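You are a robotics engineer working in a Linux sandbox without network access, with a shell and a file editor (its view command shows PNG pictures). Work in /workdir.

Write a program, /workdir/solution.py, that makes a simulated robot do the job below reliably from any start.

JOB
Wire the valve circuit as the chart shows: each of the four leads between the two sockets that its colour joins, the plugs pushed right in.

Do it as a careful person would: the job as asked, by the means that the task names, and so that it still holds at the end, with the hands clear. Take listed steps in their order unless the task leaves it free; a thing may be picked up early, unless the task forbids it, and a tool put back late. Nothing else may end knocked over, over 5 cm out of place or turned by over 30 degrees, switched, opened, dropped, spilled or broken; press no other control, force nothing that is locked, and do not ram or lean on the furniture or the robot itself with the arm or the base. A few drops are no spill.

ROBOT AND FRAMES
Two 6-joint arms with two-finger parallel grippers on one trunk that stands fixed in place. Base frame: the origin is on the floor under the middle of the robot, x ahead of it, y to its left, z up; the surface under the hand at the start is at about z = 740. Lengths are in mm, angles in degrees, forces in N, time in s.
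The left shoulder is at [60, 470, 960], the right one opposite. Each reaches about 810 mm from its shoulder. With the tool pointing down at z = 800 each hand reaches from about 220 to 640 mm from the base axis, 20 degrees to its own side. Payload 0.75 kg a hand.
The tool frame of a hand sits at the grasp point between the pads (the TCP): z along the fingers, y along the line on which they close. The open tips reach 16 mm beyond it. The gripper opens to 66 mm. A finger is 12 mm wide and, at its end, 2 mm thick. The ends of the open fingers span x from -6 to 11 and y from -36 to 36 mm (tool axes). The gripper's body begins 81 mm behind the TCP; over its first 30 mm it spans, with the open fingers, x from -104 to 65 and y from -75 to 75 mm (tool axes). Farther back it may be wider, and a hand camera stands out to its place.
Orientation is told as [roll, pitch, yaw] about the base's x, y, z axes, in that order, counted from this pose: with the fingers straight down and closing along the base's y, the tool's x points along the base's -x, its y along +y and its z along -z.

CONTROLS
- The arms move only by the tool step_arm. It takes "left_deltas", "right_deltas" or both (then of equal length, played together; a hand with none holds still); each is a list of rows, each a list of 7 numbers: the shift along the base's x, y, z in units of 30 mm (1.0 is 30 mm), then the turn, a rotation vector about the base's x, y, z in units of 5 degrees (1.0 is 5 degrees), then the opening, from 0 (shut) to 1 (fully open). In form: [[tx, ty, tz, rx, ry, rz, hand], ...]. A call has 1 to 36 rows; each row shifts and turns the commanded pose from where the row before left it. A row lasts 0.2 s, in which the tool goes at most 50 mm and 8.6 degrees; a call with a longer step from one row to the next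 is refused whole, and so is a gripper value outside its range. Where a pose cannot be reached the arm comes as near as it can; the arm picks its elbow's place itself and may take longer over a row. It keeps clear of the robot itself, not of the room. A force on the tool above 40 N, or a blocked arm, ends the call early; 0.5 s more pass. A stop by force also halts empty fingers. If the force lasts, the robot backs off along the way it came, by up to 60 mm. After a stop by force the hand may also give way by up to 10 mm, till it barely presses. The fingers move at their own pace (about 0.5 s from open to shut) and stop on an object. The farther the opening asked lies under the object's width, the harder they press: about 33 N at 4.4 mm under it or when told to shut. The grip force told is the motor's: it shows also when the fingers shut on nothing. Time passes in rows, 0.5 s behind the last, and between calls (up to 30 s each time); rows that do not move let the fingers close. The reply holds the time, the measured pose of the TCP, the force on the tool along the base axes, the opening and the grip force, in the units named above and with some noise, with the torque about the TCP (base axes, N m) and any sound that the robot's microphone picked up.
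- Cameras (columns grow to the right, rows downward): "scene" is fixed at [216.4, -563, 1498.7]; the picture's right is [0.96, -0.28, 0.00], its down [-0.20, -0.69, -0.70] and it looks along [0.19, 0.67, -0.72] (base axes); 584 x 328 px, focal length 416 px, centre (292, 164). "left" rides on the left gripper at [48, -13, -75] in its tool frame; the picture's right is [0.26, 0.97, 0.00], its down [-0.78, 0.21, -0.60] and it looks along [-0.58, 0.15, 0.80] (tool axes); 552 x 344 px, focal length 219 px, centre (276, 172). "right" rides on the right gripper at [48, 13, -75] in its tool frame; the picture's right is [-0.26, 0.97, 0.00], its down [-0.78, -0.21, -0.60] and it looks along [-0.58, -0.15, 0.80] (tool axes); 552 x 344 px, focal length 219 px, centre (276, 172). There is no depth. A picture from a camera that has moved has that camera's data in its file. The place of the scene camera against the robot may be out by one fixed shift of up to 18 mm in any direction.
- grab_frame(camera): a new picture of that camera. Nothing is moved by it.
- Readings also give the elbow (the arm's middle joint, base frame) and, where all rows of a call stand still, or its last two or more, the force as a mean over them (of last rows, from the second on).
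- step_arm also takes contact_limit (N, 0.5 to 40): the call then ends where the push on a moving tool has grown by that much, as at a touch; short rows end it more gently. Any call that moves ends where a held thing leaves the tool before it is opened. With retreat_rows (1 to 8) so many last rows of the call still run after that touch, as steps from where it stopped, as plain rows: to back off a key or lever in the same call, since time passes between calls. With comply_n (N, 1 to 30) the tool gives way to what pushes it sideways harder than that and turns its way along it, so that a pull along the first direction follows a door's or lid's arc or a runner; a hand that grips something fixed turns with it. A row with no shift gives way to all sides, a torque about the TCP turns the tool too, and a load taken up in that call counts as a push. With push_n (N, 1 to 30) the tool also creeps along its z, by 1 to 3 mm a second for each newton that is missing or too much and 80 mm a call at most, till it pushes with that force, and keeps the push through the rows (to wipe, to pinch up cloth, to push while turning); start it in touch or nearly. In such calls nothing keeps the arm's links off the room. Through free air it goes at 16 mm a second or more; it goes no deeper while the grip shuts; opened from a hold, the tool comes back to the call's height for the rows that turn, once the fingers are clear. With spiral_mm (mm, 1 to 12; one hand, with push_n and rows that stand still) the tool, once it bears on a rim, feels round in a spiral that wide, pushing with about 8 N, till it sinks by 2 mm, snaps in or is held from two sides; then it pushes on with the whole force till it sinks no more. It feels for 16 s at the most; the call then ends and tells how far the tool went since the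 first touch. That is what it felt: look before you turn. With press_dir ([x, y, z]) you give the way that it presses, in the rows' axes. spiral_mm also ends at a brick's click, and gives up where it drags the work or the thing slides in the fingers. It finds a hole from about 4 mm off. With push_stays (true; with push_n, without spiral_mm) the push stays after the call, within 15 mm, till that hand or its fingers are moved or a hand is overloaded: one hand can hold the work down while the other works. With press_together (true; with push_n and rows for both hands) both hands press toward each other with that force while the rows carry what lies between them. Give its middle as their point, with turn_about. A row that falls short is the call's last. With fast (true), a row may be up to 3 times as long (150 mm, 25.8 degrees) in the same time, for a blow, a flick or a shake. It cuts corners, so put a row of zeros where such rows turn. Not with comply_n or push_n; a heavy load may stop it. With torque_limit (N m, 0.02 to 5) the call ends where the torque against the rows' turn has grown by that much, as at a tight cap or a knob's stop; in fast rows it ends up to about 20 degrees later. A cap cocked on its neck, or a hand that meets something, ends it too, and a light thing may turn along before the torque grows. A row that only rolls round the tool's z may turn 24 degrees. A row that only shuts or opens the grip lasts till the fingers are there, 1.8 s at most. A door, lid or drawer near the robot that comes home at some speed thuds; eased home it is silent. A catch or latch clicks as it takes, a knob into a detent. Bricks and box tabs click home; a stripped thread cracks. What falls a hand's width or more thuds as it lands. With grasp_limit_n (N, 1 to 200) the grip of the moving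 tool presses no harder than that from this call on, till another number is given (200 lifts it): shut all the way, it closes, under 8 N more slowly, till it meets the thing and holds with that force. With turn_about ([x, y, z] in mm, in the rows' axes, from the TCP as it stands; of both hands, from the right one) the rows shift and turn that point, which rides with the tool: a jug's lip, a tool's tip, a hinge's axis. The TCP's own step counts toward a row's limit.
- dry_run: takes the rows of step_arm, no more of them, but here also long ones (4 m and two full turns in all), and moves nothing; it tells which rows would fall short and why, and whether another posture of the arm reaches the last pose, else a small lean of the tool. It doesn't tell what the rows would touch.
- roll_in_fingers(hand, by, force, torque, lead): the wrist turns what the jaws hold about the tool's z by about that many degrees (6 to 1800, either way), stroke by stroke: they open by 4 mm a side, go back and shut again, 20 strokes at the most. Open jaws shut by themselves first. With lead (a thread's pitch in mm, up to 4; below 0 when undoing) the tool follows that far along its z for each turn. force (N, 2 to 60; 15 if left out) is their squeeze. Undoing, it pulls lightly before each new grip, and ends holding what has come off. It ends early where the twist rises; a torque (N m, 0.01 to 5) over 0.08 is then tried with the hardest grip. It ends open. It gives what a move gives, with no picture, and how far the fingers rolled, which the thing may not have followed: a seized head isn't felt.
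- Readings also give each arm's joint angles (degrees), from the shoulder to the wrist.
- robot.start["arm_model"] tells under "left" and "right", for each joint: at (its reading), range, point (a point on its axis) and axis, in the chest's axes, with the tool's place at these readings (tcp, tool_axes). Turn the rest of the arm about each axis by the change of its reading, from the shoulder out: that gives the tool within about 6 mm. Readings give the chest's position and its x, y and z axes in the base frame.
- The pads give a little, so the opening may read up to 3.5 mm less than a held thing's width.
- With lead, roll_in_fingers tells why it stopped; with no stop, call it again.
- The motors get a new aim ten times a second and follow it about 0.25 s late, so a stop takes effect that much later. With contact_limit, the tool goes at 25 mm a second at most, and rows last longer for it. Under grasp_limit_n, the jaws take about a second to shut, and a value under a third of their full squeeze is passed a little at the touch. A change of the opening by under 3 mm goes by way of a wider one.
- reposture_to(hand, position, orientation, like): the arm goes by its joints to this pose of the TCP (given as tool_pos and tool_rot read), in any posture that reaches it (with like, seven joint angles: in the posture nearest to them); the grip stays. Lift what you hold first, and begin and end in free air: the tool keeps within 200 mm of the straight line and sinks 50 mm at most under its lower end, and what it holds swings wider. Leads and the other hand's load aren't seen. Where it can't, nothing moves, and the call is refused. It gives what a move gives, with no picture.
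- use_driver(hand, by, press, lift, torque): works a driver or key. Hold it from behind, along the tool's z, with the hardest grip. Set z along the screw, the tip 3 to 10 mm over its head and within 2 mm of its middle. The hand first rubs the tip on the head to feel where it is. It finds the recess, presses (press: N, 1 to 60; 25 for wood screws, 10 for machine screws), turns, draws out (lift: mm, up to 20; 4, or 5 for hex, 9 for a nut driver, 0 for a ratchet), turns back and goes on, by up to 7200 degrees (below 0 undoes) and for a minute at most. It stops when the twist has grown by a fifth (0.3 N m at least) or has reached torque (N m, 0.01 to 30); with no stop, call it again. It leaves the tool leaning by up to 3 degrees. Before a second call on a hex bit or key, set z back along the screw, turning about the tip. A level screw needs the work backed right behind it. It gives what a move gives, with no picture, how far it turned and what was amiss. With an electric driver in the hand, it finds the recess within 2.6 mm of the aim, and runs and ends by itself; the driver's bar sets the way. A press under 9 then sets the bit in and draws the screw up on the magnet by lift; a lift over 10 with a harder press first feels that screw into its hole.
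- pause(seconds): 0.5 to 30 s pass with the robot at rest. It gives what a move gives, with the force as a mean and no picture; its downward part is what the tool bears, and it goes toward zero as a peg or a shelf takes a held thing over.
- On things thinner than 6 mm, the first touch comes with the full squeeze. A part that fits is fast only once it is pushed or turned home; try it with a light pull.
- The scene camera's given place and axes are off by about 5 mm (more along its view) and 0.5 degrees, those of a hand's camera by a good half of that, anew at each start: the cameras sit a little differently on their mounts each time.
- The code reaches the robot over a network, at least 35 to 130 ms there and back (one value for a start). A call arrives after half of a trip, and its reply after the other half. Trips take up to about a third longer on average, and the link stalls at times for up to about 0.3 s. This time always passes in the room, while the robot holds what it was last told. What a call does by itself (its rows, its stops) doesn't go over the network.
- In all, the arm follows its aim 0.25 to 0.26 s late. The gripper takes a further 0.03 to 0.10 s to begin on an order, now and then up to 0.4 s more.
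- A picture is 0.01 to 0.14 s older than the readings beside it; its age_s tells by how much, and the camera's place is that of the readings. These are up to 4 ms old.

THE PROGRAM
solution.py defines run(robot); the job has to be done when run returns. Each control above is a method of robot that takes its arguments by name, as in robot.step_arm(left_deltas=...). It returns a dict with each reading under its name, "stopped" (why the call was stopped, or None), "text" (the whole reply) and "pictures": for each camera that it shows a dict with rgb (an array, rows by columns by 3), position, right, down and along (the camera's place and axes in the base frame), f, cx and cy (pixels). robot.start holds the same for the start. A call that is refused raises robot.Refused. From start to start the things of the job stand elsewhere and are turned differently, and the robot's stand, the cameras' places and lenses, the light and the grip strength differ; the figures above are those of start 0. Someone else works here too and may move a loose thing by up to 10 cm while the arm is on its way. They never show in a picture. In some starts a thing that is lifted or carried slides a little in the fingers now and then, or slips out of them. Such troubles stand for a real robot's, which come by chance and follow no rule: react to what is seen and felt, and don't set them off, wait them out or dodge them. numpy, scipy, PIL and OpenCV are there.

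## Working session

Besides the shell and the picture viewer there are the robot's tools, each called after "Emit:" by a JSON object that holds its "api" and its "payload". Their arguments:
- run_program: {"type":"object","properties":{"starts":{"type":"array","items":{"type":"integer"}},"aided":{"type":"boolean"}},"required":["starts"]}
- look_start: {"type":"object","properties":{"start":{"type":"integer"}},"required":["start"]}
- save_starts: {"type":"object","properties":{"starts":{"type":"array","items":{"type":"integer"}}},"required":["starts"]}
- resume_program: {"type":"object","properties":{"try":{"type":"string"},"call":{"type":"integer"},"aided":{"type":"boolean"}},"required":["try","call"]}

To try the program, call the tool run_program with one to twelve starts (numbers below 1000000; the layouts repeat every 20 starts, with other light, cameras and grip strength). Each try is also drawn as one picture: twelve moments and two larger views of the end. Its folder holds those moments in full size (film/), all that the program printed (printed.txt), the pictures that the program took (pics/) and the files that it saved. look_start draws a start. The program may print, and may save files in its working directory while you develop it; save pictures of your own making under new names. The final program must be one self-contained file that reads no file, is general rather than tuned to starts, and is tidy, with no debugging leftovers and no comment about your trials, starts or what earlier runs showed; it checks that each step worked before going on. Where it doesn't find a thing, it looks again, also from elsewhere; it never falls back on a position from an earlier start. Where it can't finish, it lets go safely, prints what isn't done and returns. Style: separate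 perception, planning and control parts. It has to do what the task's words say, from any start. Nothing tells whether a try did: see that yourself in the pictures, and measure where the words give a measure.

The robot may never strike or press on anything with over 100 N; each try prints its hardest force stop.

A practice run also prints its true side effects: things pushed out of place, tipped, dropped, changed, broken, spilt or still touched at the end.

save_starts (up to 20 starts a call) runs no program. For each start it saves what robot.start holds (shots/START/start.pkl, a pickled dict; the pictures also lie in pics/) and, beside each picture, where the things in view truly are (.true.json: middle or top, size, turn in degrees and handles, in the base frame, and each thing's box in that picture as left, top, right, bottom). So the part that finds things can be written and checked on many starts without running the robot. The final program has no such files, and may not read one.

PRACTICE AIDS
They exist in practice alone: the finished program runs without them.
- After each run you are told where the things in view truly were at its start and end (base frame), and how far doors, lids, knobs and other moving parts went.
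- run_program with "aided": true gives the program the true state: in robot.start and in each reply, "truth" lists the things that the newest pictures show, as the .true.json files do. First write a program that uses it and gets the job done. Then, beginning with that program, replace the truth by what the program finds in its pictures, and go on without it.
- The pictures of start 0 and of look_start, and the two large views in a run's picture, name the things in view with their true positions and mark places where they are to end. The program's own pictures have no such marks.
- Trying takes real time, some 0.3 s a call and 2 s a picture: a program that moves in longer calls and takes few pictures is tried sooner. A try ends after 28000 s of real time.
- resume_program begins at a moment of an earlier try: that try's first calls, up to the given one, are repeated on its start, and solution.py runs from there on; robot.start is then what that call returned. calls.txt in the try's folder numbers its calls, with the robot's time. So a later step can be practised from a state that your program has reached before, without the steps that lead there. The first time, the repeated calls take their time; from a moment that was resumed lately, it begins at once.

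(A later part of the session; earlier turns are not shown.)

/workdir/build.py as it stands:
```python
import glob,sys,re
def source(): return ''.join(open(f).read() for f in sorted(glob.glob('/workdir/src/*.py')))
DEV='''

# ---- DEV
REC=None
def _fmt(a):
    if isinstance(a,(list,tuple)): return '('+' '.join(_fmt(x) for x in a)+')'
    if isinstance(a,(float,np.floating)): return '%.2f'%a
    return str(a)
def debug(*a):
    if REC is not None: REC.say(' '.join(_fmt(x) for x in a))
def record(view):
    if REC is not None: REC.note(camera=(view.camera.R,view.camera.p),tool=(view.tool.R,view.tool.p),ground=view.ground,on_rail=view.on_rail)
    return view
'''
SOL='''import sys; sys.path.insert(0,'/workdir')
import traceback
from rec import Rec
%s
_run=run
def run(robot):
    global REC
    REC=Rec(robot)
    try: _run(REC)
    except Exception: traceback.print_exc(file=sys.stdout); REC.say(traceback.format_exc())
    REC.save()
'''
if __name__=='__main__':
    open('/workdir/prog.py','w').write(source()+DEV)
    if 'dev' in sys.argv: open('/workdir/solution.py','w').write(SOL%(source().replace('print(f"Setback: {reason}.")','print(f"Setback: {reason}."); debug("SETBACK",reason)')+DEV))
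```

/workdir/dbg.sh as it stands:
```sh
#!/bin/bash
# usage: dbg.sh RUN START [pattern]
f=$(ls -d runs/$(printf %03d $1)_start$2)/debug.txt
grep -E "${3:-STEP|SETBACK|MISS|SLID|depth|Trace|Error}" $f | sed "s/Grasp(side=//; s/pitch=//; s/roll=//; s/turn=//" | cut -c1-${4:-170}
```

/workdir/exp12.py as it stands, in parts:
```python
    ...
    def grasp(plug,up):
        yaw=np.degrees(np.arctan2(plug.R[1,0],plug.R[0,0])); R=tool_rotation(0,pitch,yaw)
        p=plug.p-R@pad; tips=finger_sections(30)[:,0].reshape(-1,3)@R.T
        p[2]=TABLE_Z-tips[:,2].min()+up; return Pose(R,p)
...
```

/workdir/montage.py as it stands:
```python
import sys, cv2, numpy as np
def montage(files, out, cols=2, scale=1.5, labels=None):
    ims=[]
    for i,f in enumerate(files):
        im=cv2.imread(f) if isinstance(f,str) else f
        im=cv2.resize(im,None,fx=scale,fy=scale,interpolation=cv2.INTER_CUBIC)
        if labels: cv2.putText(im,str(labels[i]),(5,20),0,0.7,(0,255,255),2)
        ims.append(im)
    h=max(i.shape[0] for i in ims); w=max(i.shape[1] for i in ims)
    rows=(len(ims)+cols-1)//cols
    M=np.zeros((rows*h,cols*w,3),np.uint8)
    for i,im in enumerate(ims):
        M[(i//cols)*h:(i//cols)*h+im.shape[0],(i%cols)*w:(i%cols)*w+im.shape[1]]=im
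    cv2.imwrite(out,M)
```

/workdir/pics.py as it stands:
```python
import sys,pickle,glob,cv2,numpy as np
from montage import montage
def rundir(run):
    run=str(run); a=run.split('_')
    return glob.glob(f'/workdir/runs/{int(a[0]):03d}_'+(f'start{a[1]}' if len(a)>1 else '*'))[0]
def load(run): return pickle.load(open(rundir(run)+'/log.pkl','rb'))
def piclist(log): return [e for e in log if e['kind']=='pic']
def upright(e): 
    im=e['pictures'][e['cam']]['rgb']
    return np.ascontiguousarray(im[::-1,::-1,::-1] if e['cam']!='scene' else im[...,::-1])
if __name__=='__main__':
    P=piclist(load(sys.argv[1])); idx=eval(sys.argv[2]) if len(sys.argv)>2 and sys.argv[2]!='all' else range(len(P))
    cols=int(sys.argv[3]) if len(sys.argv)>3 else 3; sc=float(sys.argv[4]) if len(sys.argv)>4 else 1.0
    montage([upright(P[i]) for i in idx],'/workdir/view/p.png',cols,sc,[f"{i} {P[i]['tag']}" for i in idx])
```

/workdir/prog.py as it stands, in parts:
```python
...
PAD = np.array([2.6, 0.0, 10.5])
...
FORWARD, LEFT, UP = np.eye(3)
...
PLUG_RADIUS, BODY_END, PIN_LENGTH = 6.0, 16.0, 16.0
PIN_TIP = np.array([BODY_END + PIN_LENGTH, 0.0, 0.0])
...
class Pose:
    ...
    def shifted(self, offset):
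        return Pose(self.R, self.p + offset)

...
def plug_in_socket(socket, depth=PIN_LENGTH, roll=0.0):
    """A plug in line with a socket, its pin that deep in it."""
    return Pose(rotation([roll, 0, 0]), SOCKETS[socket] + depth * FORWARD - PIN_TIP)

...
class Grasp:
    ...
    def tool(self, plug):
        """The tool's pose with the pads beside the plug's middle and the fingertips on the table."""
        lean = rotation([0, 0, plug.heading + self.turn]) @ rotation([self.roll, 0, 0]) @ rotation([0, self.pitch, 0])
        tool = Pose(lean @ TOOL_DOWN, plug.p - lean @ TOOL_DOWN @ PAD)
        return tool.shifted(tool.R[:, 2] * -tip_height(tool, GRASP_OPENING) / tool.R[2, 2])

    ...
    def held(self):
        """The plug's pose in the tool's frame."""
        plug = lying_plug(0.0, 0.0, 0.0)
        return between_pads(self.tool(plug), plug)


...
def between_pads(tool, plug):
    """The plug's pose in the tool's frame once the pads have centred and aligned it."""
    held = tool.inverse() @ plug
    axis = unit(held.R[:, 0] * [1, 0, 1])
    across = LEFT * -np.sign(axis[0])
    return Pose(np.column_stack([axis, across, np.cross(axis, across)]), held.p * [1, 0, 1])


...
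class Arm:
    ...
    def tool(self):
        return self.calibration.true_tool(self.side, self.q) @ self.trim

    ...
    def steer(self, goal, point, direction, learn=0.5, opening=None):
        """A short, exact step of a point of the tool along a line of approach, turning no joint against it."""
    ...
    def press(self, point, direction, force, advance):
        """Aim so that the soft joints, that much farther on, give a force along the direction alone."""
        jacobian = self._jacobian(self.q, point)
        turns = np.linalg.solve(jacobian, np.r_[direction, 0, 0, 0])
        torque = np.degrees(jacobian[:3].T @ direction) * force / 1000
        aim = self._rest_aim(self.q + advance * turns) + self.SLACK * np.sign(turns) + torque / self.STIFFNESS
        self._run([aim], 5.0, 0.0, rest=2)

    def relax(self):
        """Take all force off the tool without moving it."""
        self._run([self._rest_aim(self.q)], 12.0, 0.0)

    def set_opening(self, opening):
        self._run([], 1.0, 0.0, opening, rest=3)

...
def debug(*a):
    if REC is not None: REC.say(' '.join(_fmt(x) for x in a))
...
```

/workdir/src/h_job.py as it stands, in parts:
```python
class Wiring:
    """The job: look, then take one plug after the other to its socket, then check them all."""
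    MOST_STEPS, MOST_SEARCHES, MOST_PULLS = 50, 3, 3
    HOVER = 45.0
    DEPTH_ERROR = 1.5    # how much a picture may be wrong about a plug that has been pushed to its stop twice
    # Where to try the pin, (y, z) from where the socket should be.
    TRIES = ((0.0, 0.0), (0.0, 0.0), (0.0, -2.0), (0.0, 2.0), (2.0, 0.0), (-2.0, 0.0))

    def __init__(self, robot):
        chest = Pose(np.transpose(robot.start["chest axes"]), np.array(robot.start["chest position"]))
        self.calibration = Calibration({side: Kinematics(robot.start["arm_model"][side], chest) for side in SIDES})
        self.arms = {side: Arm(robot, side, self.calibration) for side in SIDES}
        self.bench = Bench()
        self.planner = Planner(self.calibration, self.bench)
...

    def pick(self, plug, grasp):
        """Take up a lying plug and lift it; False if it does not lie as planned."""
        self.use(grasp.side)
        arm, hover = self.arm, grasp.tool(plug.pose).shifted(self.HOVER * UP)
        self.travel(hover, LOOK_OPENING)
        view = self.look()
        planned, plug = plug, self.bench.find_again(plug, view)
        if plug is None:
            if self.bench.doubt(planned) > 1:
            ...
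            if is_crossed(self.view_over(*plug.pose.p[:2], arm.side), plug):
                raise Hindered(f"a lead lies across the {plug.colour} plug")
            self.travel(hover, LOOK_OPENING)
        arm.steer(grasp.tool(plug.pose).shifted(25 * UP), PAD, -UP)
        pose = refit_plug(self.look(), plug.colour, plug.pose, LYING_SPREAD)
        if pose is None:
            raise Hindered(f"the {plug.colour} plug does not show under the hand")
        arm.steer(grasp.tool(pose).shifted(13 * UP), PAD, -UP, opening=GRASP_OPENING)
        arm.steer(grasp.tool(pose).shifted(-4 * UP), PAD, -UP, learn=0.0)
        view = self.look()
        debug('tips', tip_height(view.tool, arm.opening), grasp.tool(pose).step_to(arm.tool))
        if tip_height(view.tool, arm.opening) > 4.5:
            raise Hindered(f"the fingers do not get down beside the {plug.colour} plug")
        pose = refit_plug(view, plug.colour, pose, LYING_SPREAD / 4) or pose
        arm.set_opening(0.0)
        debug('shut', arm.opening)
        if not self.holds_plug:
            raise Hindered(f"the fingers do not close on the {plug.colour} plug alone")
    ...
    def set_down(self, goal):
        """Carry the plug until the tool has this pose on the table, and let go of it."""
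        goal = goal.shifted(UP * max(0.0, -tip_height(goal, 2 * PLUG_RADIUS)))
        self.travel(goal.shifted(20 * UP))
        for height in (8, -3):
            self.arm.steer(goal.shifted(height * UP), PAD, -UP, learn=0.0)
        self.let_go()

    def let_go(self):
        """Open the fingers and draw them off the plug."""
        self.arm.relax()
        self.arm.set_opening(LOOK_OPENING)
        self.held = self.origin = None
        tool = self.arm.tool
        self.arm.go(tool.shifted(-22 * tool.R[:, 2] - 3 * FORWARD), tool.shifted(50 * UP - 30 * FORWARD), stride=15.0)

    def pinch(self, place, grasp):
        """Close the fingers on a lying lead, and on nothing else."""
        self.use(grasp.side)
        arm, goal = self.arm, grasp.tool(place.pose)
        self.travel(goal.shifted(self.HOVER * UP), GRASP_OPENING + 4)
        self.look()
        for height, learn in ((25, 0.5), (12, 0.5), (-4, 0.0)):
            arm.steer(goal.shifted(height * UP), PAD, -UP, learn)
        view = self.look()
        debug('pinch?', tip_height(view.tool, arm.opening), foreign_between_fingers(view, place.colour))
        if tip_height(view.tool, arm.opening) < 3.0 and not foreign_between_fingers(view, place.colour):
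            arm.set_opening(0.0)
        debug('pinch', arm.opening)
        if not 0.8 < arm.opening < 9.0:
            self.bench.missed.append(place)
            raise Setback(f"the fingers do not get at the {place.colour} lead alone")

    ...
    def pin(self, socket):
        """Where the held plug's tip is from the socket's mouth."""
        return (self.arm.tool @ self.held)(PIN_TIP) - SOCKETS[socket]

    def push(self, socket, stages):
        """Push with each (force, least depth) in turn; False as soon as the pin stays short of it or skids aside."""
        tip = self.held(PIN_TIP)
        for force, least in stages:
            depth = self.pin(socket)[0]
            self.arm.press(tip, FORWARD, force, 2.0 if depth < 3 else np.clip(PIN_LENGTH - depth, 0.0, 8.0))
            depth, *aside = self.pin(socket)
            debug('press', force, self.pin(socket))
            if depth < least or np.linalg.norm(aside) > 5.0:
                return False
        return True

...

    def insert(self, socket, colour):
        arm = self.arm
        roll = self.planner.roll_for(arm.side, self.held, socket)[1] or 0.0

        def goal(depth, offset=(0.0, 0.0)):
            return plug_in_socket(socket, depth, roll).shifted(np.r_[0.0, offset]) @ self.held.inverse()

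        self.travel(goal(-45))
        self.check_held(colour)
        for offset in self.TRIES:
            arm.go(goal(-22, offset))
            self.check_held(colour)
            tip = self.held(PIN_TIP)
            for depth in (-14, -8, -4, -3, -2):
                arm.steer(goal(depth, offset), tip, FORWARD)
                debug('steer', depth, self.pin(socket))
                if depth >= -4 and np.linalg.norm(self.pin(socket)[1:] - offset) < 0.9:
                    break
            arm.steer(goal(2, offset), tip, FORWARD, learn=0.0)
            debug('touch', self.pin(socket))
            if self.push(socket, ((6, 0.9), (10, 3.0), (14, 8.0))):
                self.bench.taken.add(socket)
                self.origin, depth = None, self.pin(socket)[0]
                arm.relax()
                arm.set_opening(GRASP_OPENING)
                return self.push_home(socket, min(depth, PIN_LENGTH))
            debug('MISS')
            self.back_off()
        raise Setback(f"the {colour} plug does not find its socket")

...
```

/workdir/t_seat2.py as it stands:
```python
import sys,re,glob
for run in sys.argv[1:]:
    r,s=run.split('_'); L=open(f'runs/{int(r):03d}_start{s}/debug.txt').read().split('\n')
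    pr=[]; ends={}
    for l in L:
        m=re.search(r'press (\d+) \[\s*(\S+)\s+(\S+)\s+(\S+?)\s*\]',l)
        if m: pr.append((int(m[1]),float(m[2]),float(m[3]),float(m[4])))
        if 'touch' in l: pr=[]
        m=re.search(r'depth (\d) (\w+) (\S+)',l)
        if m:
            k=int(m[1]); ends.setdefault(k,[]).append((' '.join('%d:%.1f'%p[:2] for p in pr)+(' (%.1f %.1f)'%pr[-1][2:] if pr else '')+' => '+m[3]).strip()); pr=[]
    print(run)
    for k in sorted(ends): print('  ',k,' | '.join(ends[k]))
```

Emit:
{"api": "run_program", "payload": {"starts": [39,42,25,37]}}

```text
start 39: the program ran to its end; ended at 624 s after 405 calls; force stops 0; side effects: none; picture: runs/021_start39/film.png
truly, at the start (base frame, mm): red lead middle [308.0, -146.0, 743.0]; red plug middle [437.0, -150.0, 746.0], turned -103.0 degrees; red plug middle [426.0, -197.0, 746.0], turned -103.0 degrees; black lead middle [324.0, 230.0, 743.0]; black plug middle [449.0, 194.0, 746.0], turned -117.0 degrees; black plug middle [427.0, 151.0, 746.0], turned -117.0 degrees; green lead middle [338.0, -266.0, 743.0]; green plug middle [466.0, -283.0, 746.0], turned -108.0 degrees; green plug middle [451.0, -328.0, 746.0], turned -108.0 degrees; blue lead middle [364.0, 67.0, 743.0]; blue plug middle [493.0, 76.0, 746.0], turned -97.0 degrees; blue plug middle [487.0, 28.0, 746.0], turned -97.0 degrees; end cap middle [330.0, 327.0, 764.0], turned -20.0 degrees; small piston middle [447.0, 329.0, 755.0], turned -90.0 degrees; end cap middle [330.0, 385.0, 764.0], turned -55.0 degrees; wiring chart middle [749.0, -149.0, 893.0], turned -95.0 degrees
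truly, at the end (base frame, mm): red lead middle [389.0, 53.0, 759.0]; red plug middle [513.0, 113.0, 780.0], turned -90.0 degrees; red plug middle [512.0, -12.0, 780.0], turned -90.0 degrees; black lead middle [394.0, -39.0, 761.0]; black plug middle [512.0, 61.0, 780.0], turned -90.0 degrees; black plug middle [512.0, -136.0, 780.0], turned -90.0 degrees; green lead middle [388.0, -220.0, 760.0]; green plug middle [512.0, -189.0, 780.0], turned -90.0 degrees; green plug middle [512.0, -262.0, 780.0], turned -90.0 degrees; blue lead middle [413.0, -185.0, 771.0]; blue plug middle [512.0, -313.0, 780.0], turned -91.0 degrees; blue plug middle [512.0, -64.0, 780.0], turned -90.0 degrees; end cap middle [330.0, 385.0, 764.0], turned -55.0 degrees; end cap middle [330.0, 327.0, 764.0], turned -20.0 degrees; end cap middle [330.0, 443.0, 764.0], turned -90.0 degrees; cap stand middle [330.0, 385.0, 752.0], turned -90.0 degrees
All eight plugs are right in.

start 42: the program ran to its end; ended at 521 s after 351 calls; force stops 0; side effects: none; picture: runs/021_start42/film.png
truly, at the start (base frame, mm): red lead middle [362.0, -90.0, 743.0]; red plug middle [474.0, -26.0, 746.0], turned -71.0 degrees; red plug middle [490.0, -71.0, 746.0], turned -71.0 degrees; black lead middle [418.0, 340.0, 743.0]; black plug middle [540.0, 381.0, 746.0], turned -82.0 degrees; black plug middle [547.0, 333.0, 746.0], turned -82.0 degrees; green lead middle [302.0, -184.0, 743.0]; green plug middle [416.0, -122.0, 746.0], turned -72.0 degrees; green plug middle [431.0, -168.0, 746.0], turned -72.0 degrees; blue lead middle [365.0, 162.0, 743.0]; blue plug middle [483.0, 110.0, 746.0], turned -125.0 degrees; blue plug middle [456.0, 70.0, 746.0], turned -125.0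 degrees
truly, at the end (base frame, mm): red lead middle [389.0, 198.0, 760.0]; red plug middle [512.0, 263.0, 780.0], turned -90.0 degrees; red plug middle [512.0, 139.0, 780.0], turned -90.0 degrees; black lead middle [394.0, 113.0, 761.0]; black plug middle [513.0, 211.0, 780.0], turned -90.0 degrees; black plug middle [512.0, 14.0, 780.0], turned -90.0 degrees; green lead middle [388.0, -69.0, 759.0]; green plug middle [512.0, -39.0, 780.0], turned -90.0 degrees; green plug middle [513.0, -112.0, 780.0], turned -90.0 degrees; blue lead middle [402.0, -38.0, 763.0]; blue plug middle [512.0, 87.0, 780.0], turned -90.0 degrees; blue plug middle [513.0, -163.0, 780.0], turned -90.0 degrees
All eight plugs are right in.

start 25: the program ran to its end; ended at 517 s after 363 calls; force stops 0; side effects: none; picture: runs/021_start25/film.png
truly, at the start (base frame, mm): red lead middle [313.0, -72.0, 743.0]; red plug middle [427.0, -10.0, 746.0], turned -72.0 degrees; red plug middle [441.0, -56.0, 746.0], turned -72.0 degrees; black lead middle [321.0, 194.0, 743.0]; black plug middle [417.0, 282.0, 746.0], turned -59.0 degrees; black plug middle [441.0, 240.0, 747.0], turned -59.0 degrees; green lead middle [288.0, -247.0, 743.0]; green plug middle [405.0, -190.0, 746.0], turned -75.0 degrees; green plug middle [417.0, -236.0, 746.0], turned -75.0 degrees; blue lead middle [369.0, 157.0, 744.0]; blue plug middle [497.0, 114.0, 746.0], turned -118.0 degrees; blue plug middle [461.0, 73.0, 746.0], turned -122.0 degrees; end cap middle [330.0, 427.0, 764.0], turned -20.0 degrees; small piston middle [447.0, 429.0, 755.0], turned -90.0 degrees; end cap middle [330.0, 485.0, 764.0], turned -55.0 degrees; wiring chart middle [744.0, 61.0, 893.0],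 turned -99.0 degrees
truly, at the end (base frame, mm): red lead middle [389.0, 148.0, 760.0]; red plug middle [512.0, 213.0, 780.0], turned -90.0 degrees; red plug middle [512.0, 88.0, 780.0], turned -90.0 degrees; black lead middle [417.0, 40.0, 776.0]; black plug middle [512.0, -36.0, 780.0], turned 90.0 degrees; black plug middle [513.0, 161.0, 780.0], turned 90.0 degrees; green lead middle [388.0, -120.0, 758.0]; green plug middle [512.0, -89.0, 780.0], turned -90.0 degrees; blue lead middle [403.0, -82.0, 760.0]; blue plug middle [512.0, 36.0, 780.0], turned -90.0 degrees; small parts tray middle [470.0, 475.0, 744.0], turned -90.0 degrees
All eight plugs are right in.

start 37: the program ran to its end; ended at 527 s after 365 calls; force stops 3, the hardest at 40 N; side effects: none; picture: runs/021_start37/film.png
truly, at the start (base frame, mm): red lead middle [274.0, -66.0, 745.0]; red plug middle [400.0, -92.0, 746.0], turned -107.0 degrees; red plug middle [383.0, -132.0, 746.0], turned -112.0 degrees; black lead middle [267.0, 63.0, 743.0]; black plug middle [389.0, 105.0, 746.0], turned -82.0 degrees; black plug middle [396.0, 58.0, 746.0], turned -82.0 degrees; green lead middle [263.0, -226.0, 743.0]; green plug middle [388.0, -257.0, 746.0], turned -115.0 degrees; green plug middle [368.0, -301.0, 746.0], turned -115.0 degrees; blue lead middle [274.0, -24.0, 743.0]; blue plug middle [381.0, 13.0, 746.0], turned -95.0 degrees; blue plug middle [415.0, -23.0, 746.0], turned -81.0 degrees; end cap middle [280.0, 327.0, 764.0], turned -20.0 degrees; small piston middle [397.0, 329.0, 755.0], turned -90.0 degrees; coil spring middle [443.0, 329.0, 752.0], turned 50.0 degrees; end cap middle [280.0, 385.0, 764.0], turned -55.0 degrees
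truly, at the end (base frame, mm): red lead middle [353.0, 55.0, 760.0]; red plug middle [462.0, -12.0, 780.0], turned -90.0 degrees; red plug middle [462.0, 114.0, 780.0], turned -90.0 degrees; black lead middle [345.0, -38.0, 759.0]; black plug middle [462.0, 62.0, 780.0], turned -90.0 degrees; black plug middle [462.0, -136.0, 780.0], turned -90.0 degrees; green lead middle [340.0, -207.0, 758.0]; green plug middle [462.0, -189.0, 780.0], turned -90.0 degrees; green plug middle [462.0, -261.0, 780.0], turned -90.0 degrees; blue lead middle [351.0, -189.0, 763.0]; blue plug middle [462.0, -63.0, 780.0], turned -90.0 degrees; blue plug middle [462.0, -313.0, 780.0], turned -90.0 degrees; end cap middle [280.0, 385.0, 764.0], turned -55.0 degrees; end cap middle [280.0, 327.0, 764.0], turned -20.0 degrees; end cap middle [280.0, 443.0, 764.0], turned -90.0 degrees; cap stand middle [280.0, 385.0, 752.0], turned -90.0 degrees
Setback: the right arm was stopped: stopped in row 1 (right hand): the force on the tool passed its limit at 40 N (the readings are from after the stop); the commanded pose is now the measured one.
Setback: the right arm was stopped: stopped in row 1 (right hand): the force on the tool passed its limit at 40 N (the readings are from after the stop); the commanded pose is now the measured one.
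Setback: the right arm was stopped: stopped in row 1 (right hand): the force on the tool passed its limit at 40 N (the readings are from after the stop); the commanded pose is now the measured one.
Setback: the right arm was stopped: stopped in row 5 (right hand): the arm was blocked; the commanded pose is now the measured one.
All eight plugs are right in.
```

```bash
cd /workdir && python3 t_seat2.py 21_37 21_39; grep -n SETBACK runs/021_start37/debug.txt | cut -c1-100; N=$(grep -m1 SETBACK runs/021_start37/debug.txt | awk -F'[][ ]' '{print $2}'); ./dbg.sh 21 37 "." 150 | awk -F'[][ ]' -v n=$N '($2>=n-16 && $2<=n+32)'
```

```text
21_37
   0 => 11.41 | 12:11.8 17:12.0 20:15.0 (-0.5 0.2) => 17.00
   1 6:5.4 10:12.3 14:16.1 12:16.5 17:16.8 20:16.8 (-0.1 -0.1) => 16.72 | => 16.50
   2 6:5.1 10:12.2 14:16.6 12:16.2 17:16.2 20:16.2 (1.0 0.6) => 16.98 | => 17.08
   3 6:4.8 10:11.3 14:16.2 12:16.2 17:16.3 20:16.2 (0.8 0.6) => 16.87 | => 16.87
   4 6:4.4 10:11.4 14:16.5 12:16.1 17:16.2 20:16.5 (1.1 0.4) => 16.38 | => 16.39
   5 6:5.2 10:12.4 14:17.0 12:16.1 17:16.2 20:16.2 (0.6 0.3) => 17.06 | => 16.79
   6 6:7.9 10:16.1 14:16.4 12:16.3 17:16.3 20:16.3 (0.4 0.1) => 16.89 | 6:3.6 10:11.3 14:16.3 12:16.1 17:16.0 (1.1 0.8) => 16.70
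   7 6:4.5 10:11.6 14:13.1 12:16.4 17:17.7 20:18.3 (0.7 1.5) => 16.69 | => 16.71
21_39
   0 6:3.9 10:12.5 14:17.0 12:16.3 17:16.4 20:16.4 (0.6 -0.3) => 17.11 | => 17.16
   1 6:3.5 10:12.1 14:16.7 12:16.2 17:16.3 20:16.5 (0.9 -0.3) => 16.53 | => 16.59
   2 6:5.0 10:12.2 14:16.4 12:16.4 17:16.7 20:16.8 (1.6 -0.1) => 16.70 | => 16.76
   3 6:3.4 10:10.8 14:16.4 12:16.6 17:16.9 20:17.0 (1.1 -0.6) => 16.71 | => 16.83
   4 6:2.8 10:8.1 14:15.7 12:16.0 17:16.4 20:16.4 (0.4 -0.4) => 16.53 | => 16.31
   5 6:5.1 10:14.0 14:16.2 12:16.2 17:16.4 20:16.6 (1.3 -0.4) => 16.89 | => 16.93
   6 6:5.8 10:11.6 14:15.9 12:16.3 17:16.5 20:16.6 (0.8 -0.3) => 16.95 | => 16.84
   7 6:1.6 10:4.4 14:12.1 12:14.8 17:15.0 20:15.0 (0.5 -0.6) => 17.12 | => 17.06
20:[23 p8 t38] SETBACK the right arm was stopped: stopped in row 1 (right hand): the force on the to
55:[66 p18 t92] SETBACK the right arm was stopped: stopped in row 1 (right hand): the force on the t
219:[273 p64 t387] SETBACK the right arm was stopped: stopped in row 1 (right hand): the force on th
273:[337 p78 t483] SETBACK the right arm was stopped: stopped in row 5 (right hand): the arm was blo
[7 p2 t12] look right (112 False [-0.1  0.9  0.   0.1  0.2  0.2] [0.  0.4 0.2])
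[7 p2 t12] seen ((red [-77.   9.] -16 0.84) (red [-96. -30.] -22 0.81) (blue [-62.  77.] 9 0.82) (green [ -89. -155.] -25 0.91) (green [-107. -199.] -
[10 p3 t19] look left (323 True [-4.1 -3.4 -1.8  0.9  0.  -2.8] [-0. -0.  0.])
[10 p3 t19] seen ()
[12 p4 t22] look left (254 False [-0.3  0.7  0.1  0.  -0.2 -0. ] [-0.1  0.2 -0.3])
[14 p5 t24] look left (123 False [-0.2 -0.   0.2 -0.2 -0.   0.1] [ 0.1  0.  -0. ])
[14 p5 t24] seen ((red [-91. -33.] -22 0.97) (black [-81. 156.] 9 0.98) (black [-88. 203.] 9 0.96) (blue [-96. 112.] -5 0.61))
[14 p5 t24] wiring ((0 red) (1 black) (2 red) (3 blue) (4 black) (5 green) (6 green) (7 blue)) [ 471.7 -101.   780.    -0.2    0.5    0.3   -0.    -0.
[14 p5 t24] ORDER (green blue black red)
[14 p5 t24] STEP green [ -89.2 -154.8] -25 'right', -12.0, 0.0, 0.0) 5 0.00 None
[17 p6 t31] look right (58 False [-1.1  0.2 -2.  -0.2  0.2  0.1] [0.5 0.  0.5])
[17 p6 t31] seen ((green [ -89. -155.] -25 0.97) (green [-109. -198.] -26 0.83))
[19 p7 t33] look right (57 False [-0.1 -0.4 -0.6 -0.   0.   0. ] [ 0.1 -0.2  0.2])
[22 p8 t37] look right (39 False [-0.4  0.4 -0.1 -0.1  0.1 -0. ] [ 0.2 -0.1  0.1])
[22 p8 t37] tips 0.32 [-0.5  1.1  0.4 -0.2 -0.   0. ]
[23 p8 t38] SETBACK the right arm was stopped: stopped in row 1 (right hand): the force on the tool passed its limit at 40 N (the readings are from af
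[27 p9 t42] look right (59 False [-0.8  0.4  0.3  0.1  0.   0.1] [ 0.5  0.1 -0.2])
[27 p9 t42] seen ((green [ -89. -154.] -24 0.66) (green [-109. -198.] -25 0.54))
[27 p9 t42] STEP green [ -88.9 -154.4] -24 'right', -12.0, 0.0, 0.0) 5 0.00 None
[29 p10 t44] look right (59 False [-0.6  0.4  0.1  0.   0.   0. ] [ 0.4  0.  -0.1])
[29 p10 t44] seen ((green [ -86. -156.] -25 0.98) (green [-110. -198.] -26 0.88))
[31 p11 t46] look right (49 False [-0.1 -0.  -0.3 -0.   0.   0. ] [ 0.1 -0.1  0.2])
[34 p12 t50] look right (37 False [ 0.   0.  -0.2  0.1  0.  -0. ] [0.1 0.1 0.2])
[34 p12 t50] tips 0.74 [ 1.3 -0.   0.8 -0.1 -0.3 -0.3]
[35 p12 t51] shut 11.80
[38 p13 t56] look right (46 False [ 0.2 -0.5  0.4 -0.  -0.1 -0. ] [-0.2 -0.3 -0.3])
[38 p13 t56] held [-0.2 -0.  -1.5  0.  -0.9  0.4] 0.48
[40 p14 t57] look right (71 False [ 0.2 -0.7  0.3  0.  -0.  -0. ] [-0.1 -0.4 -0.2])
[40 p14 t57] held [ 0.6  0.1 -0.7  0.   1.5  0.2] 0.50
[41 p14 t58] steer -14 [-12.5   2.7   1.5]
[42 p14 t60] steer -8 [-10.   -1.4  -1.1]
[43 p14 t61] steer -4 [-5.4  0.2 -1.2]
[44 p14 t62] steer -3 [-4.   0.2 -0.7]
[45 p14 t63] touch [ 1.9  0.4 -0.2]
[46 p14 t65] press 6 [5.2 0.7 0.2]
[47 p14 t67] press 10 [12.4  0.4  0.9]
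[48 p14 t68] press 14 [17.   0.3  1.7]
[51 p14 t72] regrip 11.70
[52 p14 t75] press 12 [16.1  0.4  0. ]
[53 p14 t76] press 17 [16.2  0.5  0.1]
[54 p14 t78] press 20 [16.2  0.6  0.3]
```

```bash
cd /workdir && cat rec.py | head -40; cat > t_force.py <<'EOF'
import sys
from pics import *
np.set_printoptions(precision=1,suppress=True,linewidth=220)
L=load(sys.argv[1])
for rng in sys.argv[2:]:
    a,b=map(int,rng.split('-'))
    for i in range(a,b+1):
        e=L[i]; k=[s for s in ('left','right') if s+'_deltas' in str(e.get('args',{}).keys()) ]
        if not k: continue
        k=k[0]
        print(i,k,len(e['args'][k+'_deltas']),np.array(e[k+'_tool_pos']),np.array(e[k+'_wrist_force']),np.array(e[k+'_torque']),e[k+'_opening'],np.array(e[k+'_joint angles']),(e.get('stopped') or '')[:30])
EOF
python3 t_force.py 21_37 17-27 62-68 268-275 333-339
```

```text
"""dev wrapper: records all calls and replies"""
import pickle,numpy as np,time
np.set_printoptions(precision=1,suppress=True,linewidth=220)
class Rec:
    def __init__(s,robot):
        s.r=robot; s.start=robot.start; s.Refused=robot.Refused; s.log=[dict(robot.start,kind='start')]; s.st=dict(robot.start); s.tag=''; s.n=0; s.lines=[]
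    def __getattr__(s,name):
        f=getattr(s.r,name)
        def call(**kw):
            out=f(**kw); s.n+=1
            if name=='grab_frame':
                e=dict(s.st,kind='pic',cam=kw['camera'],tag=s.tag,n=s.n); e.update(pictures=out['pictures'],truth=out.get('truth')); s.log.append(e)
            else:
                s.log.append(dict(out,kind='move',name=name,args=kw,tag=s.tag,n=s.n))
                if name!='dry_run': s.st.update(out)
            return out
        return call
    def note(s,**kw): s.log[-1].update(kw)
    def say(s,t):
        line=f"[{s.n} p{sum(e['kind']=='pic' for e in s.log)-1} t{s.st['time_s']:.0f}] {t}"; s.lines.append(line)
    def save(s):
        pickle.dump(s.log,open('log.pkl','wb')); open('debug.txt','w').write('\n'.join(s.lines)+'\n')
18 right 5 [ 384.8 -253.4  781.4] [ 0.3 -0.6  1.6] [-0.  0. -0.] 29.8 [ 39.7  24.5   0.  116.3 -20.7  35.2  78. ] 
20 right 4 [ 385.  -251.7  770.4] [0.1 2.1 2. ] [-0.1  0.   0. ] 20.0 [ 39.7  26.1   0.  116.5 -21.7  32.9  79.3] 
21 right 5 [ 385.4 -252.2  757.5] [-9.8 -5.8 14.6] [-0.   0.2  0. ] 20.9 [ 39.8  28.2   0.  116.2 -22.8  31.6  80.7] 
23 right 3 [ 385.2 -253.   757.7] [ 0.9  0.4 -0.2] [0. 0. 0.] 13.3 [ 39.7  28.2   0.  116.2 -22.8  31.8  80.7] stopped in row 1 (right hand):
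24 right 2 [ 385.2 -253.2  757.8] [-1.7 -0.2 -0.2] [-0.  0. -0.] 11.6 [ 39.7  28.2   0.  116.2 -22.8  31.9  80.7] 
25 right 3 [ 385.2 -253.1  757.7] [0.2 0.  0.1] [-0.1  0.   0. ] 29.4 [ 39.7  28.2   0.  116.2 -22.8  31.9  80.7] 
26 right 7 [ 355.3 -255.1  808.4] [ 3.6  3.2 -2.4] [ 0.  -0.   0.1] 29.4 [ 42.6  17.5   0.  121.2 -19.8  37.7  80. ] 
63 right 4 [ 369.4 -298.1  771. ] [-3.8 -3.1  2.4] [-0.1  0.1  0. ] 19.9 [ 35.6  21.8   0.  124.8 -24.   29.7  84.4] 
64 right 6 [ 368.7 -299.1  758.1] [ 0.3 -0.3 17.8] [-0.2  0.3 -0.1] 20.2 [ 35.6  23.9   0.  125.3 -26.4  27.1  86.9] 
66 right 3 [ 367.  -302.3  757.9] [-1.1  1.2  6.1] [-0.   0.1  0.1] 11.5 [ 35.3  23.8   0.  125.6 -26.2  27.4  86.8] stopped in row 1 (right hand):
67 right 2 [ 367.2 -302.   758.1] [-0.8  0.1 -0.5] [ 0.1 -0.  -0. ] 11.5 [ 35.3  23.7   0.  125.6 -26.1  27.4  86.6] 
68 right 3 [ 366.8 -303.1  758.2] [-1.5 -0.9  0.1] [ 0. -0. -0.] 29.9 [ 35.3  23.7   0.  125.6 -26.1  27.7  86.6] 
268 right 5 [ 415.8 -360.9  783.1] [0.4 1.4 1.9] [-0.   0.1 -0. ] 29.7 [ 21.1  20.3   0.  123.9 -17.4  26.4  46.7] 
270 right 4 [ 413.8 -360.7  771.1] [1.  0.3 2.2] [-0.1  0.1  0. ] 19.9 [ 21.1  21.9   0.  124.6 -18.3  24.   48.3] 
271 right 5 [ 411.5 -360.8  757.9] [-6.  -1.7 21.7] [-0.   0.4 -0. ] 19.9 [ 21.4  24.1   0.  124.9 -20.7  22.   50.8] 
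273 right 3 [ 411.3 -360.   758.1] [-2.3  0.3  1.2] [ 0. -0. -0.] 11.8 [ 21.5  24.    0.  124.8 -20.3  22.2  50.6] stopped in row 1 (right hand):
274 right 2 [ 411.4 -360.1  758.2] [-2.5 -0.7  1.2] [ 0.1 -0.   0. ] 11.8 [ 21.5  24.    0.  124.8 -20.4  22.2  50.8] 
275 right 3 [ 412.1 -359.4  758.4] [2.6 0.6 0. ] [-0.   0.1 -0.1] 29.7 [ 21.5  24.    0.  124.8 -20.6  21.8  50.8] 
333 right 3 [454.9 111.6 789.6] [-4.8 -7.4  0.9] [ 0.1 -0.   0. ] 19.5 [ 59.1  63.1   0.   47.  -22.7  31.9  78.9] 
334 right 3 [454.9 111.4 789.8] [-3.8 -6.1 -0.4] [0.1 0.1 0.1] 11.6 [ 59.1  63.1   0.   46.9 -22.7  32.2  78.9] 
335 right 14 [455.1 111.5 790.1] [-17.2 -12.6   1.2] [0.1 0.2 0.1] 11.6 [ 59.2  63.3   0.   46.3 -22.5  32.9  78.5] 
336 right 7 [455.1 111.6 790.3] [-22.7 -11.8   2.5] [0.1 0.3 0. ] 11.6 [ 59.2  63.5   0.   45.8 -22.3  33.4  78.1] 
337 right 5 [455.  111.7 790. ] [ 0.2 -2.1  1.6] [ 0.  -0.  -0.1] 11.6 [ 59.3  63.6   0.   45.7 -22.9  33.5  78.4] stopped in row 5 (right hand):
338 right 2 [455.  111.7 790. ] [-1.6 -1.8  1.2] [ 0. -0.  0.] 11.6 [ 59.3  63.6   0.   45.7 -22.9  33.5  78.5] 
339 right 3 [454.9 112.1 789.8] [-2.2 -3.6  0. ] [ 0. -0. -0.] 29.7 [ 59.3  63.6   0.   45.7 -22.5  33.5  78.5] 
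```

```bash
cd /workdir && cat > t_tips.py <<'EOF'
import sys,re
from pics import *
rows=[]
for run in sys.argv[1:]:
    L=load(run); r,s=run.split('_')
    for l in open(f'runs/{int(r):03d}_start{s}/debug.txt'):
        m=re.match(r'\[(\d+) .*tips (\S+)',l)
        if m:
            e=L[int(m[1])-1]; k='left' if 'left_deltas' in e['args'] else 'right'
            rows.append((float(m[2]),e[k+'_wrist_force'][2]))
a=np.array(rows); print(len(a)); print(np.percentile(a,[0,5,25,50,75,95,100],axis=0).round(1))
print(a[a[:,0]>1.5])
EOF
python3 t_tips.py 20_36 20_21 20_22 20_23 20_6 20_10 20_11 20_12 20_13 20_18 20_19 21_37 21_39 21_42 21_25
```

```text
192
[[-1.9  0.8]
 [-1.1  3.9]
 [-0.5  6.8]
 [ 0.1  9. ]
 [ 0.5 11.4]
 [ 0.9 15. ]
 [10.4 21.7]]
[[ 1.89  4.9 ]
 [10.42 15.  ]
 [ 1.77 13.7 ]
 [ 2.97 11.6 ]
 [ 1.95 13.2 ]]
```

```bash
cd /workdir && python3 - <<'EOF'
p='src/h_job.py'; s=open(p).read()
s=s.replace('''        arm.steer(grasp.tool(pose).shifted(-4 * UP), PAD, -UP, learn=0.0)
''','''        self.touch_down(grasp.tool(pose))
''')
s=s.replace('''    def pick(self, plug, grasp):''','''    def touch_down(self, goal):
        """Lower the tool to a pose in which it meets the table, and leave it there without a load."""
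        self.arm.steer(goal.shifted(-3 * UP), PAD, -UP, learn=0.0)
        self.arm.relax()

    def pick(self, plug, grasp):''')
s=s.replace('''        for height, learn in ((25, 0.5), (12, 0.5), (-4, 0.0)):
            arm.steer(goal.shifted(height * UP), PAD, -UP, learn)
''','''        for height in (25, 12):
            arm.steer(goal.shifted(height * UP), PAD, -UP)
        self.touch_down(goal)
''')
s=s.replace('''        for height in (8, -3):
            self.arm.steer(goal.shifted(height * UP), PAD, -UP, learn=0.0)
        self.let_go()
''','''        self.arm.steer(goal.shifted(8 * UP), PAD, -UP, learn=0.0)
        self.arm.steer(goal.shifted(-3 * UP), PAD, -UP, learn=0.0)
        self.let_go()
''')
old=s[s.index("    def push(self, socket, stages):"):s.index("    def insert(self, socket, colour):")]
new='''    def push(self, socket, force):
        """Push the held plug on with a force; returns its pin's depth, or 0 if it has skidded aside."""
        depth = self.pin(socket)[0]
        self.arm.press(self.held(PIN_TIP), FORWARD, force, 2.0 if depth < 3 else np.clip(PIN_LENGTH - depth, 0.0, 8.0))
        depth, *aside = self.pin(socket)
        debug('press', force, self.pin(socket))
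        return depth if np.linalg.norm(aside) < 5.0 else 0.0

    def push_home(self, socket, depth):
        """Close the fingers anew on a plug in its socket, so that they do not cock it, and push it to its stop."""
        self.arm.set_opening(0.0)
        debug('regrip', self.arm.opening)
        if self.holds_plug:
            self.held = between_pads(self.arm.tool, plug_in_socket(socket, depth))
            depth = self.push(socket, 12)
            for force in (17, 20, 23):
                before, depth = depth, self.push(socket, force)
                if depth == 0.0 or PIN_LENGTH - self.DEPTH_ERROR < depth < before + 0.4:
                    break
        self.let_go()

'''
s=s.replace(old,new)
s=s.replace("            if self.push(socket, ((6, 0.9), (10, 3.0), (14, 8.0))):","            if all(self.push(socket, force) > depth for force, depth in ((6, 0.9), (10, 3.0), (14, 8.0))):")
s=s.replace("    DEPTH_ERROR = 1.5    # how much a picture may be wrong about a plug that has been pushed to its stop twice\n","    DEPTH_ERROR = 1.5    # of a pin's measured depth, at the worst\n")
open(p,'w').write(s)
EOF
python3 build.py dev; cat src/e_model.py; sed -n 88,250p src/c_vis.py
```

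```text
class Kinematics:
    """An arm's six joints, in the base frame."""

    def __init__(self, model, chest):
        self.joints = [i for i, axis in enumerate(model["axis"]) if np.linalg.norm(axis) > 0.5]
        self.zero = np.array(model["at"])[self.joints]
        self.limits = np.array(model["range"])[self.joints]
        self.axes = unit(np.array(model["axis"])[self.joints]) @ chest.R.T
        self.points = chest(np.array(model["point"])[self.joints])
        self.tool = chest @ Pose(Rotation.from_matrix(np.transpose(model["tool_axes"])).as_matrix(),
                                 np.array(model["tcp"], float))
        self.shoulder, elbow, wrist = self.points[[1, 2, 4]]
        self.wrist = self.tool.inverse()(wrist)
        self.length = np.linalg.norm(elbow - self.shoulder) + np.linalg.norm(wrist - elbow)

    def chain(self, q):
        """Tool pose, and the joints' axes and points."""
        turns = rotation(self.axes * (q - self.zero)[:, None])
        link, axes, points = IDENTITY, [], []
        for turn, axis, point in zip(turns, self.axes, self.points):
            axes.append(link.R @ axis)
            points.append(link(point))
            link = link @ Pose(turn, point - turn @ point)
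        return link @ self.tool, np.array(axes), np.array(points)

    def pose(self, q):
        return self.chain(q)[0]

    def jacobian(self, q, point=None):
        """Shift of a point of the tool (mm) and turn of the tool (degrees) per degree of each joint."""
        tool, axes, points = self.chain(q)
        return np.vstack([np.radians(np.cross(axes, (tool.p if point is None else point) - points)).T, axes.T])

    def load(self, q):
        """The lever on each joint of a weight in the hand, in a measure of about 1 at the shoulder."""
        tool, axes, points = self.chain(q)
        return np.radians(np.cross(axes, tool([0, 0, -110.0]) - points))[:, 2] / 10.0

    def solve(self, goal, q):
        """Joint angles near q for the pose, or None."""
        for _ in range(40):
            tool, axes, points = self.chain(q)
            miss = tool.step_to(goal)
            if np.abs(miss).max() < 0.005:
                return q
            jacobian = np.vstack([np.radians(np.cross(axes, tool.p - points)).T, axes.T])
            step = np.linalg.solve(jacobian.T @ jacobian + 1e-3 * np.eye(6), jacobian.T @ miss)
            q = q + step * min(1.0, 20.0 / np.abs(step).max())
        return None


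class Calibration:
    """Kalman estimate of the rail's place and of what the arms' readings leave out.

    Per arm these are the joints' zero errors, their bending under weight, and the camera's seat on the hand.
    """
    ARM_SPREAD = np.r_[1.5, 1.0, 1.0, 4.0, 3.0, 3.0, [0.4] * 2, [1.5] * 2, [3.0] * 3, [0.3] * 3]
    PICTURE_NOISE = np.diag([0.5, 0.5, 0.5, 0.15, 0.15, 0.15]) ** 2

    def __init__(self, kinematics):
        self.kinematics = kinematics
        self.parts = {"left": slice(4, 20), "right": slice(20, 36)}
        self.state = np.r_[530.0, 0.0, TABLE_HEIGHT - TABLE_Z, 0.0, np.zeros(32)]
        self.covariance = np.diag(np.r_[40.0, 100.0, 0.3, 6.0, self.ARM_SPREAD, self.ARM_SPREAD]) ** 2

    @property
    def rail(self):
        return self._rail(self.state)

    @staticmethod
    def _rail(state):
        return Pose(rotation([0, 0, state[3]]), state[:3])

    def joint_error(self, side, q, state=None):
        errors = (self.state if state is None else state)[self.parts[side]]
        return errors[:6] + np.r_[0, errors[6:10], 0] * self.kinematics[side].load(q)

    def true_tool(self, side, q, state=None):
        state = self.state if state is None else state
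        return self._rail(state).inverse() @ self.kinematics[side].pose(q + self.joint_error(side, q, state))

    def true_mount(self, side, mount, state=None):
        return mount.moved((self.state if state is None else state)[self.parts[side]][10:])

    def seat_camera(self, side, shift):
        """Take in how far the camera truly sits from its given place on the hand."""
        index = np.r_[self.parts[side]][10:13]
        total = self.covariance[np.ix_(index, index)] + 0.4 ** 2 * np.eye(3)
        gain = self.covariance[:, index] @ np.linalg.inv(total)
        self.state = self.state + gain @ (shift - self.state[index])
        self.covariance = self.covariance - gain @ total @ gain.T

    def _camera(self, side, q, mount, state):
        return self.true_tool(side, q, state) @ self.true_mount(side, mount, state)

    def _linearise(self, side, q, mount, state):
        camera = self._camera(side, q, mount, state)
        jacobian = np.zeros((6, len(state)))
        for k in np.r_[:4, self.parts[side]]:
            jacobian[:, k] = camera.step_to(self._camera(side, q, mount, state + 0.01 * np.eye(len(state))[k])) / 0.01
        return camera, jacobian

    def predict(self, side, q, mount):
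        """The camera's pose in the rail's frame and its covariance."""
        camera, jacobian = self._linearise(side, q, mount, self.state)
        return camera, jacobian @ self.covariance @ jacobian.T + self.PICTURE_NOISE

    def learn(self, side, q, mount, camera, covariance):
        state = self.state
        for _ in range(3):
            expected, jacobian = self._linearise(side, q, mount, state)
            total = jacobian @ self.covariance @ jacobian.T + covariance + self.PICTURE_NOISE
            gain = self.covariance @ jacobian.T @ np.linalg.inv(total)
            state = self.state + gain @ (expected.step_to(camera) + jacobian @ (state - self.state))
        self.state = state
        self.covariance = self.covariance - gain @ total @ gain.T

SPOT_NOISE = 1.2    # pixels


def socket_candidates(picture, camera):
    """Pixels of round dark spots of a socket's size near the row; camera is in the rail's frame."""
    pixels = picture.project(camera, face_grid(np.arange(-420.0, 420.0), np.arange(-100.0, 100.0)))
    bright = cv2.GaussianBlur(picture.sample(pixels).max(axis=2), (0, 0), 0.8)

    def ring(radius, count):
        angles = np.linspace(0, 2 * np.pi, count, endpoint=False)
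        return [np.roll(bright, (round(radius * np.sin(a)), round(radius * np.cos(a))), (0, 1)) for a in angles]

    around = np.min(ring(11.5, 16), axis=0)
    spot = np.max(ring(5.2, 8) + [0.8 * bright], axis=0)
    score = cv2.GaussianBlur((around - spot) / (around + 25.0), (0, 0), 1.0)
    peaks = (score > 0.13) & (score == ndimage.maximum_filter(score, 15)) & picture.shows(pixels)
    return pixels[peaks][np.argsort(-score[peaks])[:14]]


def fit_to_sockets(picture, prior, spread, sockets, pixels):
    """Camera pose that puts the given sockets on the given pixels, its covariance and its cost."""
    camera, weight = prior, np.linalg.inv(spread)
    for _ in range(3):
        jacobian = picture.pose_jacobian(camera, SOCKETS[sockets]).reshape(-1, 6) / SPOT_NOISE
        miss = (pixels - picture.project(camera, SOCKETS[sockets])).ravel() / SPOT_NOISE
        covariance = np.linalg.inv(weight + jacobian.T @ jacobian)
        camera = camera.moved(covariance @ (jacobian.T @ miss + weight @ camera.step_to(prior)))
        if camera.p[0] > -20 or ((SOCKETS[sockets] - camera.p) @ camera.R[:, 2]).min() < 20:
            return prior, spread, np.inf
    miss = (pixels - picture.project(camera, SOCKETS[sockets])).ravel() / SPOT_NOISE
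    away = prior.step_to(camera)
    return camera, covariance, miss @ miss + away @ weight @ away


def match_sockets(picture, prior, spread):
    """Rough camera pose from the dark spots that best fit the row of sockets, or None."""
    spots = socket_candidates(picture, prior)

    def surprise(camera, covariance):
        """Squared distance of each spot from each socket, in standard deviations."""
        jacobian = picture.pose_jacobian(camera, SOCKETS)
        gate = np.linalg.inv(jacobian @ covariance @ jacobian.transpose(0, 2, 1) + SPOT_NOISE ** 2 * np.eye(2))
        gaps = spots[:, None] - picture.project(camera, SOCKETS)
        return np.einsum("ski,kij,skj->sk", gaps, gate, gaps)

    best, best_score = None, 8.0
    for (a, i), (b, j) in itertools.permutations(np.argwhere(surprise(prior, spread) < 25), 2):
        chosen, sockets = [a, b], [i, j]
        while a != b and 0 < j - i < 3:
            camera, covariance, cost = fit_to_sockets(picture, prior, spread, sockets, spots[chosen])
            if 12 * len(sockets) - cost > best_score:
                best, best_score = camera, 12 * len(sockets) - cost
            others = surprise(camera, covariance)
            others[chosen] = others[:, sockets] = np.inf
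            if cost > 40 or others.min() > 12:
                break
            spot, socket = np.unravel_index(others.argmin(), others.shape)
            chosen, sockets = chosen + [spot], sockets + [socket]
    return best


def rail_outline():
    """Points on the sockets' rims and the fronts' borders: place, way outward, module, socket or -1."""
    rows = []
    for k, socket in enumerate(SOCKETS):
        for angle in np.linspace(0, 2 * np.pi, 20, endpoint=False):
            out = np.array([0, np.cos(angle), np.sin(angle)])
            rows.append((socket + SOCKET_RADIUS * out, out, k // 2, k))
    for m, middle in enumerate(MODULE_Y):
        for y in middle + np.linspace(-50, 50, 16):
            rows += [([FACE_DEPTH, y, FACE_TOP], [0, 0, 1], m, -1), ([FACE_DEPTH, y, FACE_BOTTOM], [0, 0, -1], m, -1)]
        for z, side in itertools.product(np.linspace(-27, 31, 10), (1, -1)):
            rows.append(([FACE_DEPTH, middle + side * FACE_HALF_WIDTH, z], [0, side, 0], m, -1))
    return tuple(np.array(column) for column in zip(*rows))


RAIL_POINTS, RAIL_OUTWARD, RAIL_MODULE, RAIL_SOCKET = rail_outline()


def face_colours(picture, camera):
    """Ground colour of each module's front; NaN where too little of it shows."""
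    colours = np.full((4, 3), np.nan)
    for m, middle in enumerate(MODULE_Y):
        pixels = picture.project(camera, face_grid(middle + np.linspace(-48, 48, 33), np.linspace(-27, 31, 20)))
        values = picture.sample(pixels)[picture.shows(pixels)]
        values = values[values.max(axis=1) > 85]
        if len(values) >= 20:
            colours[m] = np.median(values, axis=0)
    return colours


def like_colour(colours, wanted, tolerance):
    """True where colours have the wanted hue and roughly its brightness."""
    level = colours.sum(axis=-1) / wanted.sum(axis=-1)
    hue = np.linalg.norm(unit(colours) - unit(wanted), axis=-1)
    return (hue < tolerance) & (level > 0.6) & (level < 1.5)


@dataclass
class RailFit:
    camera: Pose              # in the rail's frame
    measured: Pose            # the same, from this picture alone
    covariance: np.ndarray    # of the measured pose
    whole: bool               # whether both end modules show, so that no module is taken for another
    edges: int


def track_rail(picture, prior, spread, start, taken):
    """Camera pose in the rail's frame from the outlines of the sockets and the fronts, or None.

    The search begins at the pose start; taken are the sockets whose rims lie partly behind a plug.
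    """
    camera = start
    free = ~np.isin(RAIL_SOCKET, list(taken)) | (RAIL_OUTWARD[:, 2] > 0.4)
    blur = np.zeros(2)    # how far the lens moves the borders and the rims outward, in pixels
    weight = np.linalg.inv(block_diag(spread, 0.25 ** 2 * np.eye(2)))
    on_socket = (RAIL_SOCKET >= 0)[:, None]
    for widest in (7.0, 4.0, 2.5, 2.0, 1.5):
        face = face_colours(picture, camera)[RAIL_MODULE][:, None]

        def accept(inner, outer):
            rim = like_colour(outer, face, 0.16) & (inner.max(axis=2) < 0.72 * outer.max(axis=2))
            border = like_colour(inner, face, 0.13) & (np.linalg.norm(outer - inner, axis=2) > 22)
            return np.where(on_socket, rim, border)

        pixels = picture.project(camera, RAIL_POINTS)
        normals = outward_normals(pixels, picture.project(camera, RAIL_POINTS + np.cross([1, 0, 0], RAIL_OUTWARD)),
                                  picture.project(camera, RAIL_POINTS + RAIL_OUTWARD))
        offsets, found = find_edges(picture, pixels, normals, widest, accept)
        found &= free
        if found.sum() < 25:
            return None
        points, normals = RAIL_POINTS[found], normals[found]
        edges = pixels[found] + normals * offsets[found, None]
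        rim, bottom = RAIL_SOCKET[found] >= 0, RAIL_OUTWARD[found, 2] < -0.5
        noise = np.where(rim, 0.35, np.where(bottom, 0.6, 1.0))
        for _ in range(4):
            miss = ((edges - picture.project(camera, points)) * normals).sum(axis=1) - blur[1 * rim]
            trust = 1 / (1 + (miss / (0.35 * widest)) ** 2) ** 2 / noise ** 2
            jacobian = np.einsum("ni,nij->nj", normals, picture.pose_jacobian(camera, points))
            jacobian = np.column_stack([jacobian, ~rim, rim])
            covariance = np.linalg.inv(weight + jacobian.T * trust @ jacobian)
            step = covariance @ (jacobian.T @ (trust * miss) + weight @ np.r_[camera.step_to(prior), -blur])
            camera, blur = camera.moved(step[:6]), blur + step[6:]
    good = np.abs(miss) < 0.8
    rims = np.bincount(RAIL_SOCKET[found][good] + 1, minlength=9)[1:] / 20
    if good.mean() < 0.6 or good.sum() < 25:
        return None
    # The pose that the picture alone asks for, so that the prior is not counted twice.
    information = jacobian.T * trust @ jacobian + block_diag(np.diag([1e-4] * 3 + [1e-3] * 3), weight[6:, 6:])
    alone = np.linalg.inv(information)
    step = alone @ (jacobian.T @ (trust * miss) - np.r_[np.zeros(6), weight[6:, 6:] @ blur])
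    fit = RailFit(camera, camera.moved(step[:6]), alone[:6, :6], min(rims[:2].max(), rims[-2:].max()) > 0.4, int(good.sum()))
    fit.debug = (np.flatnonzero(found), edges, miss)
    return fit
```

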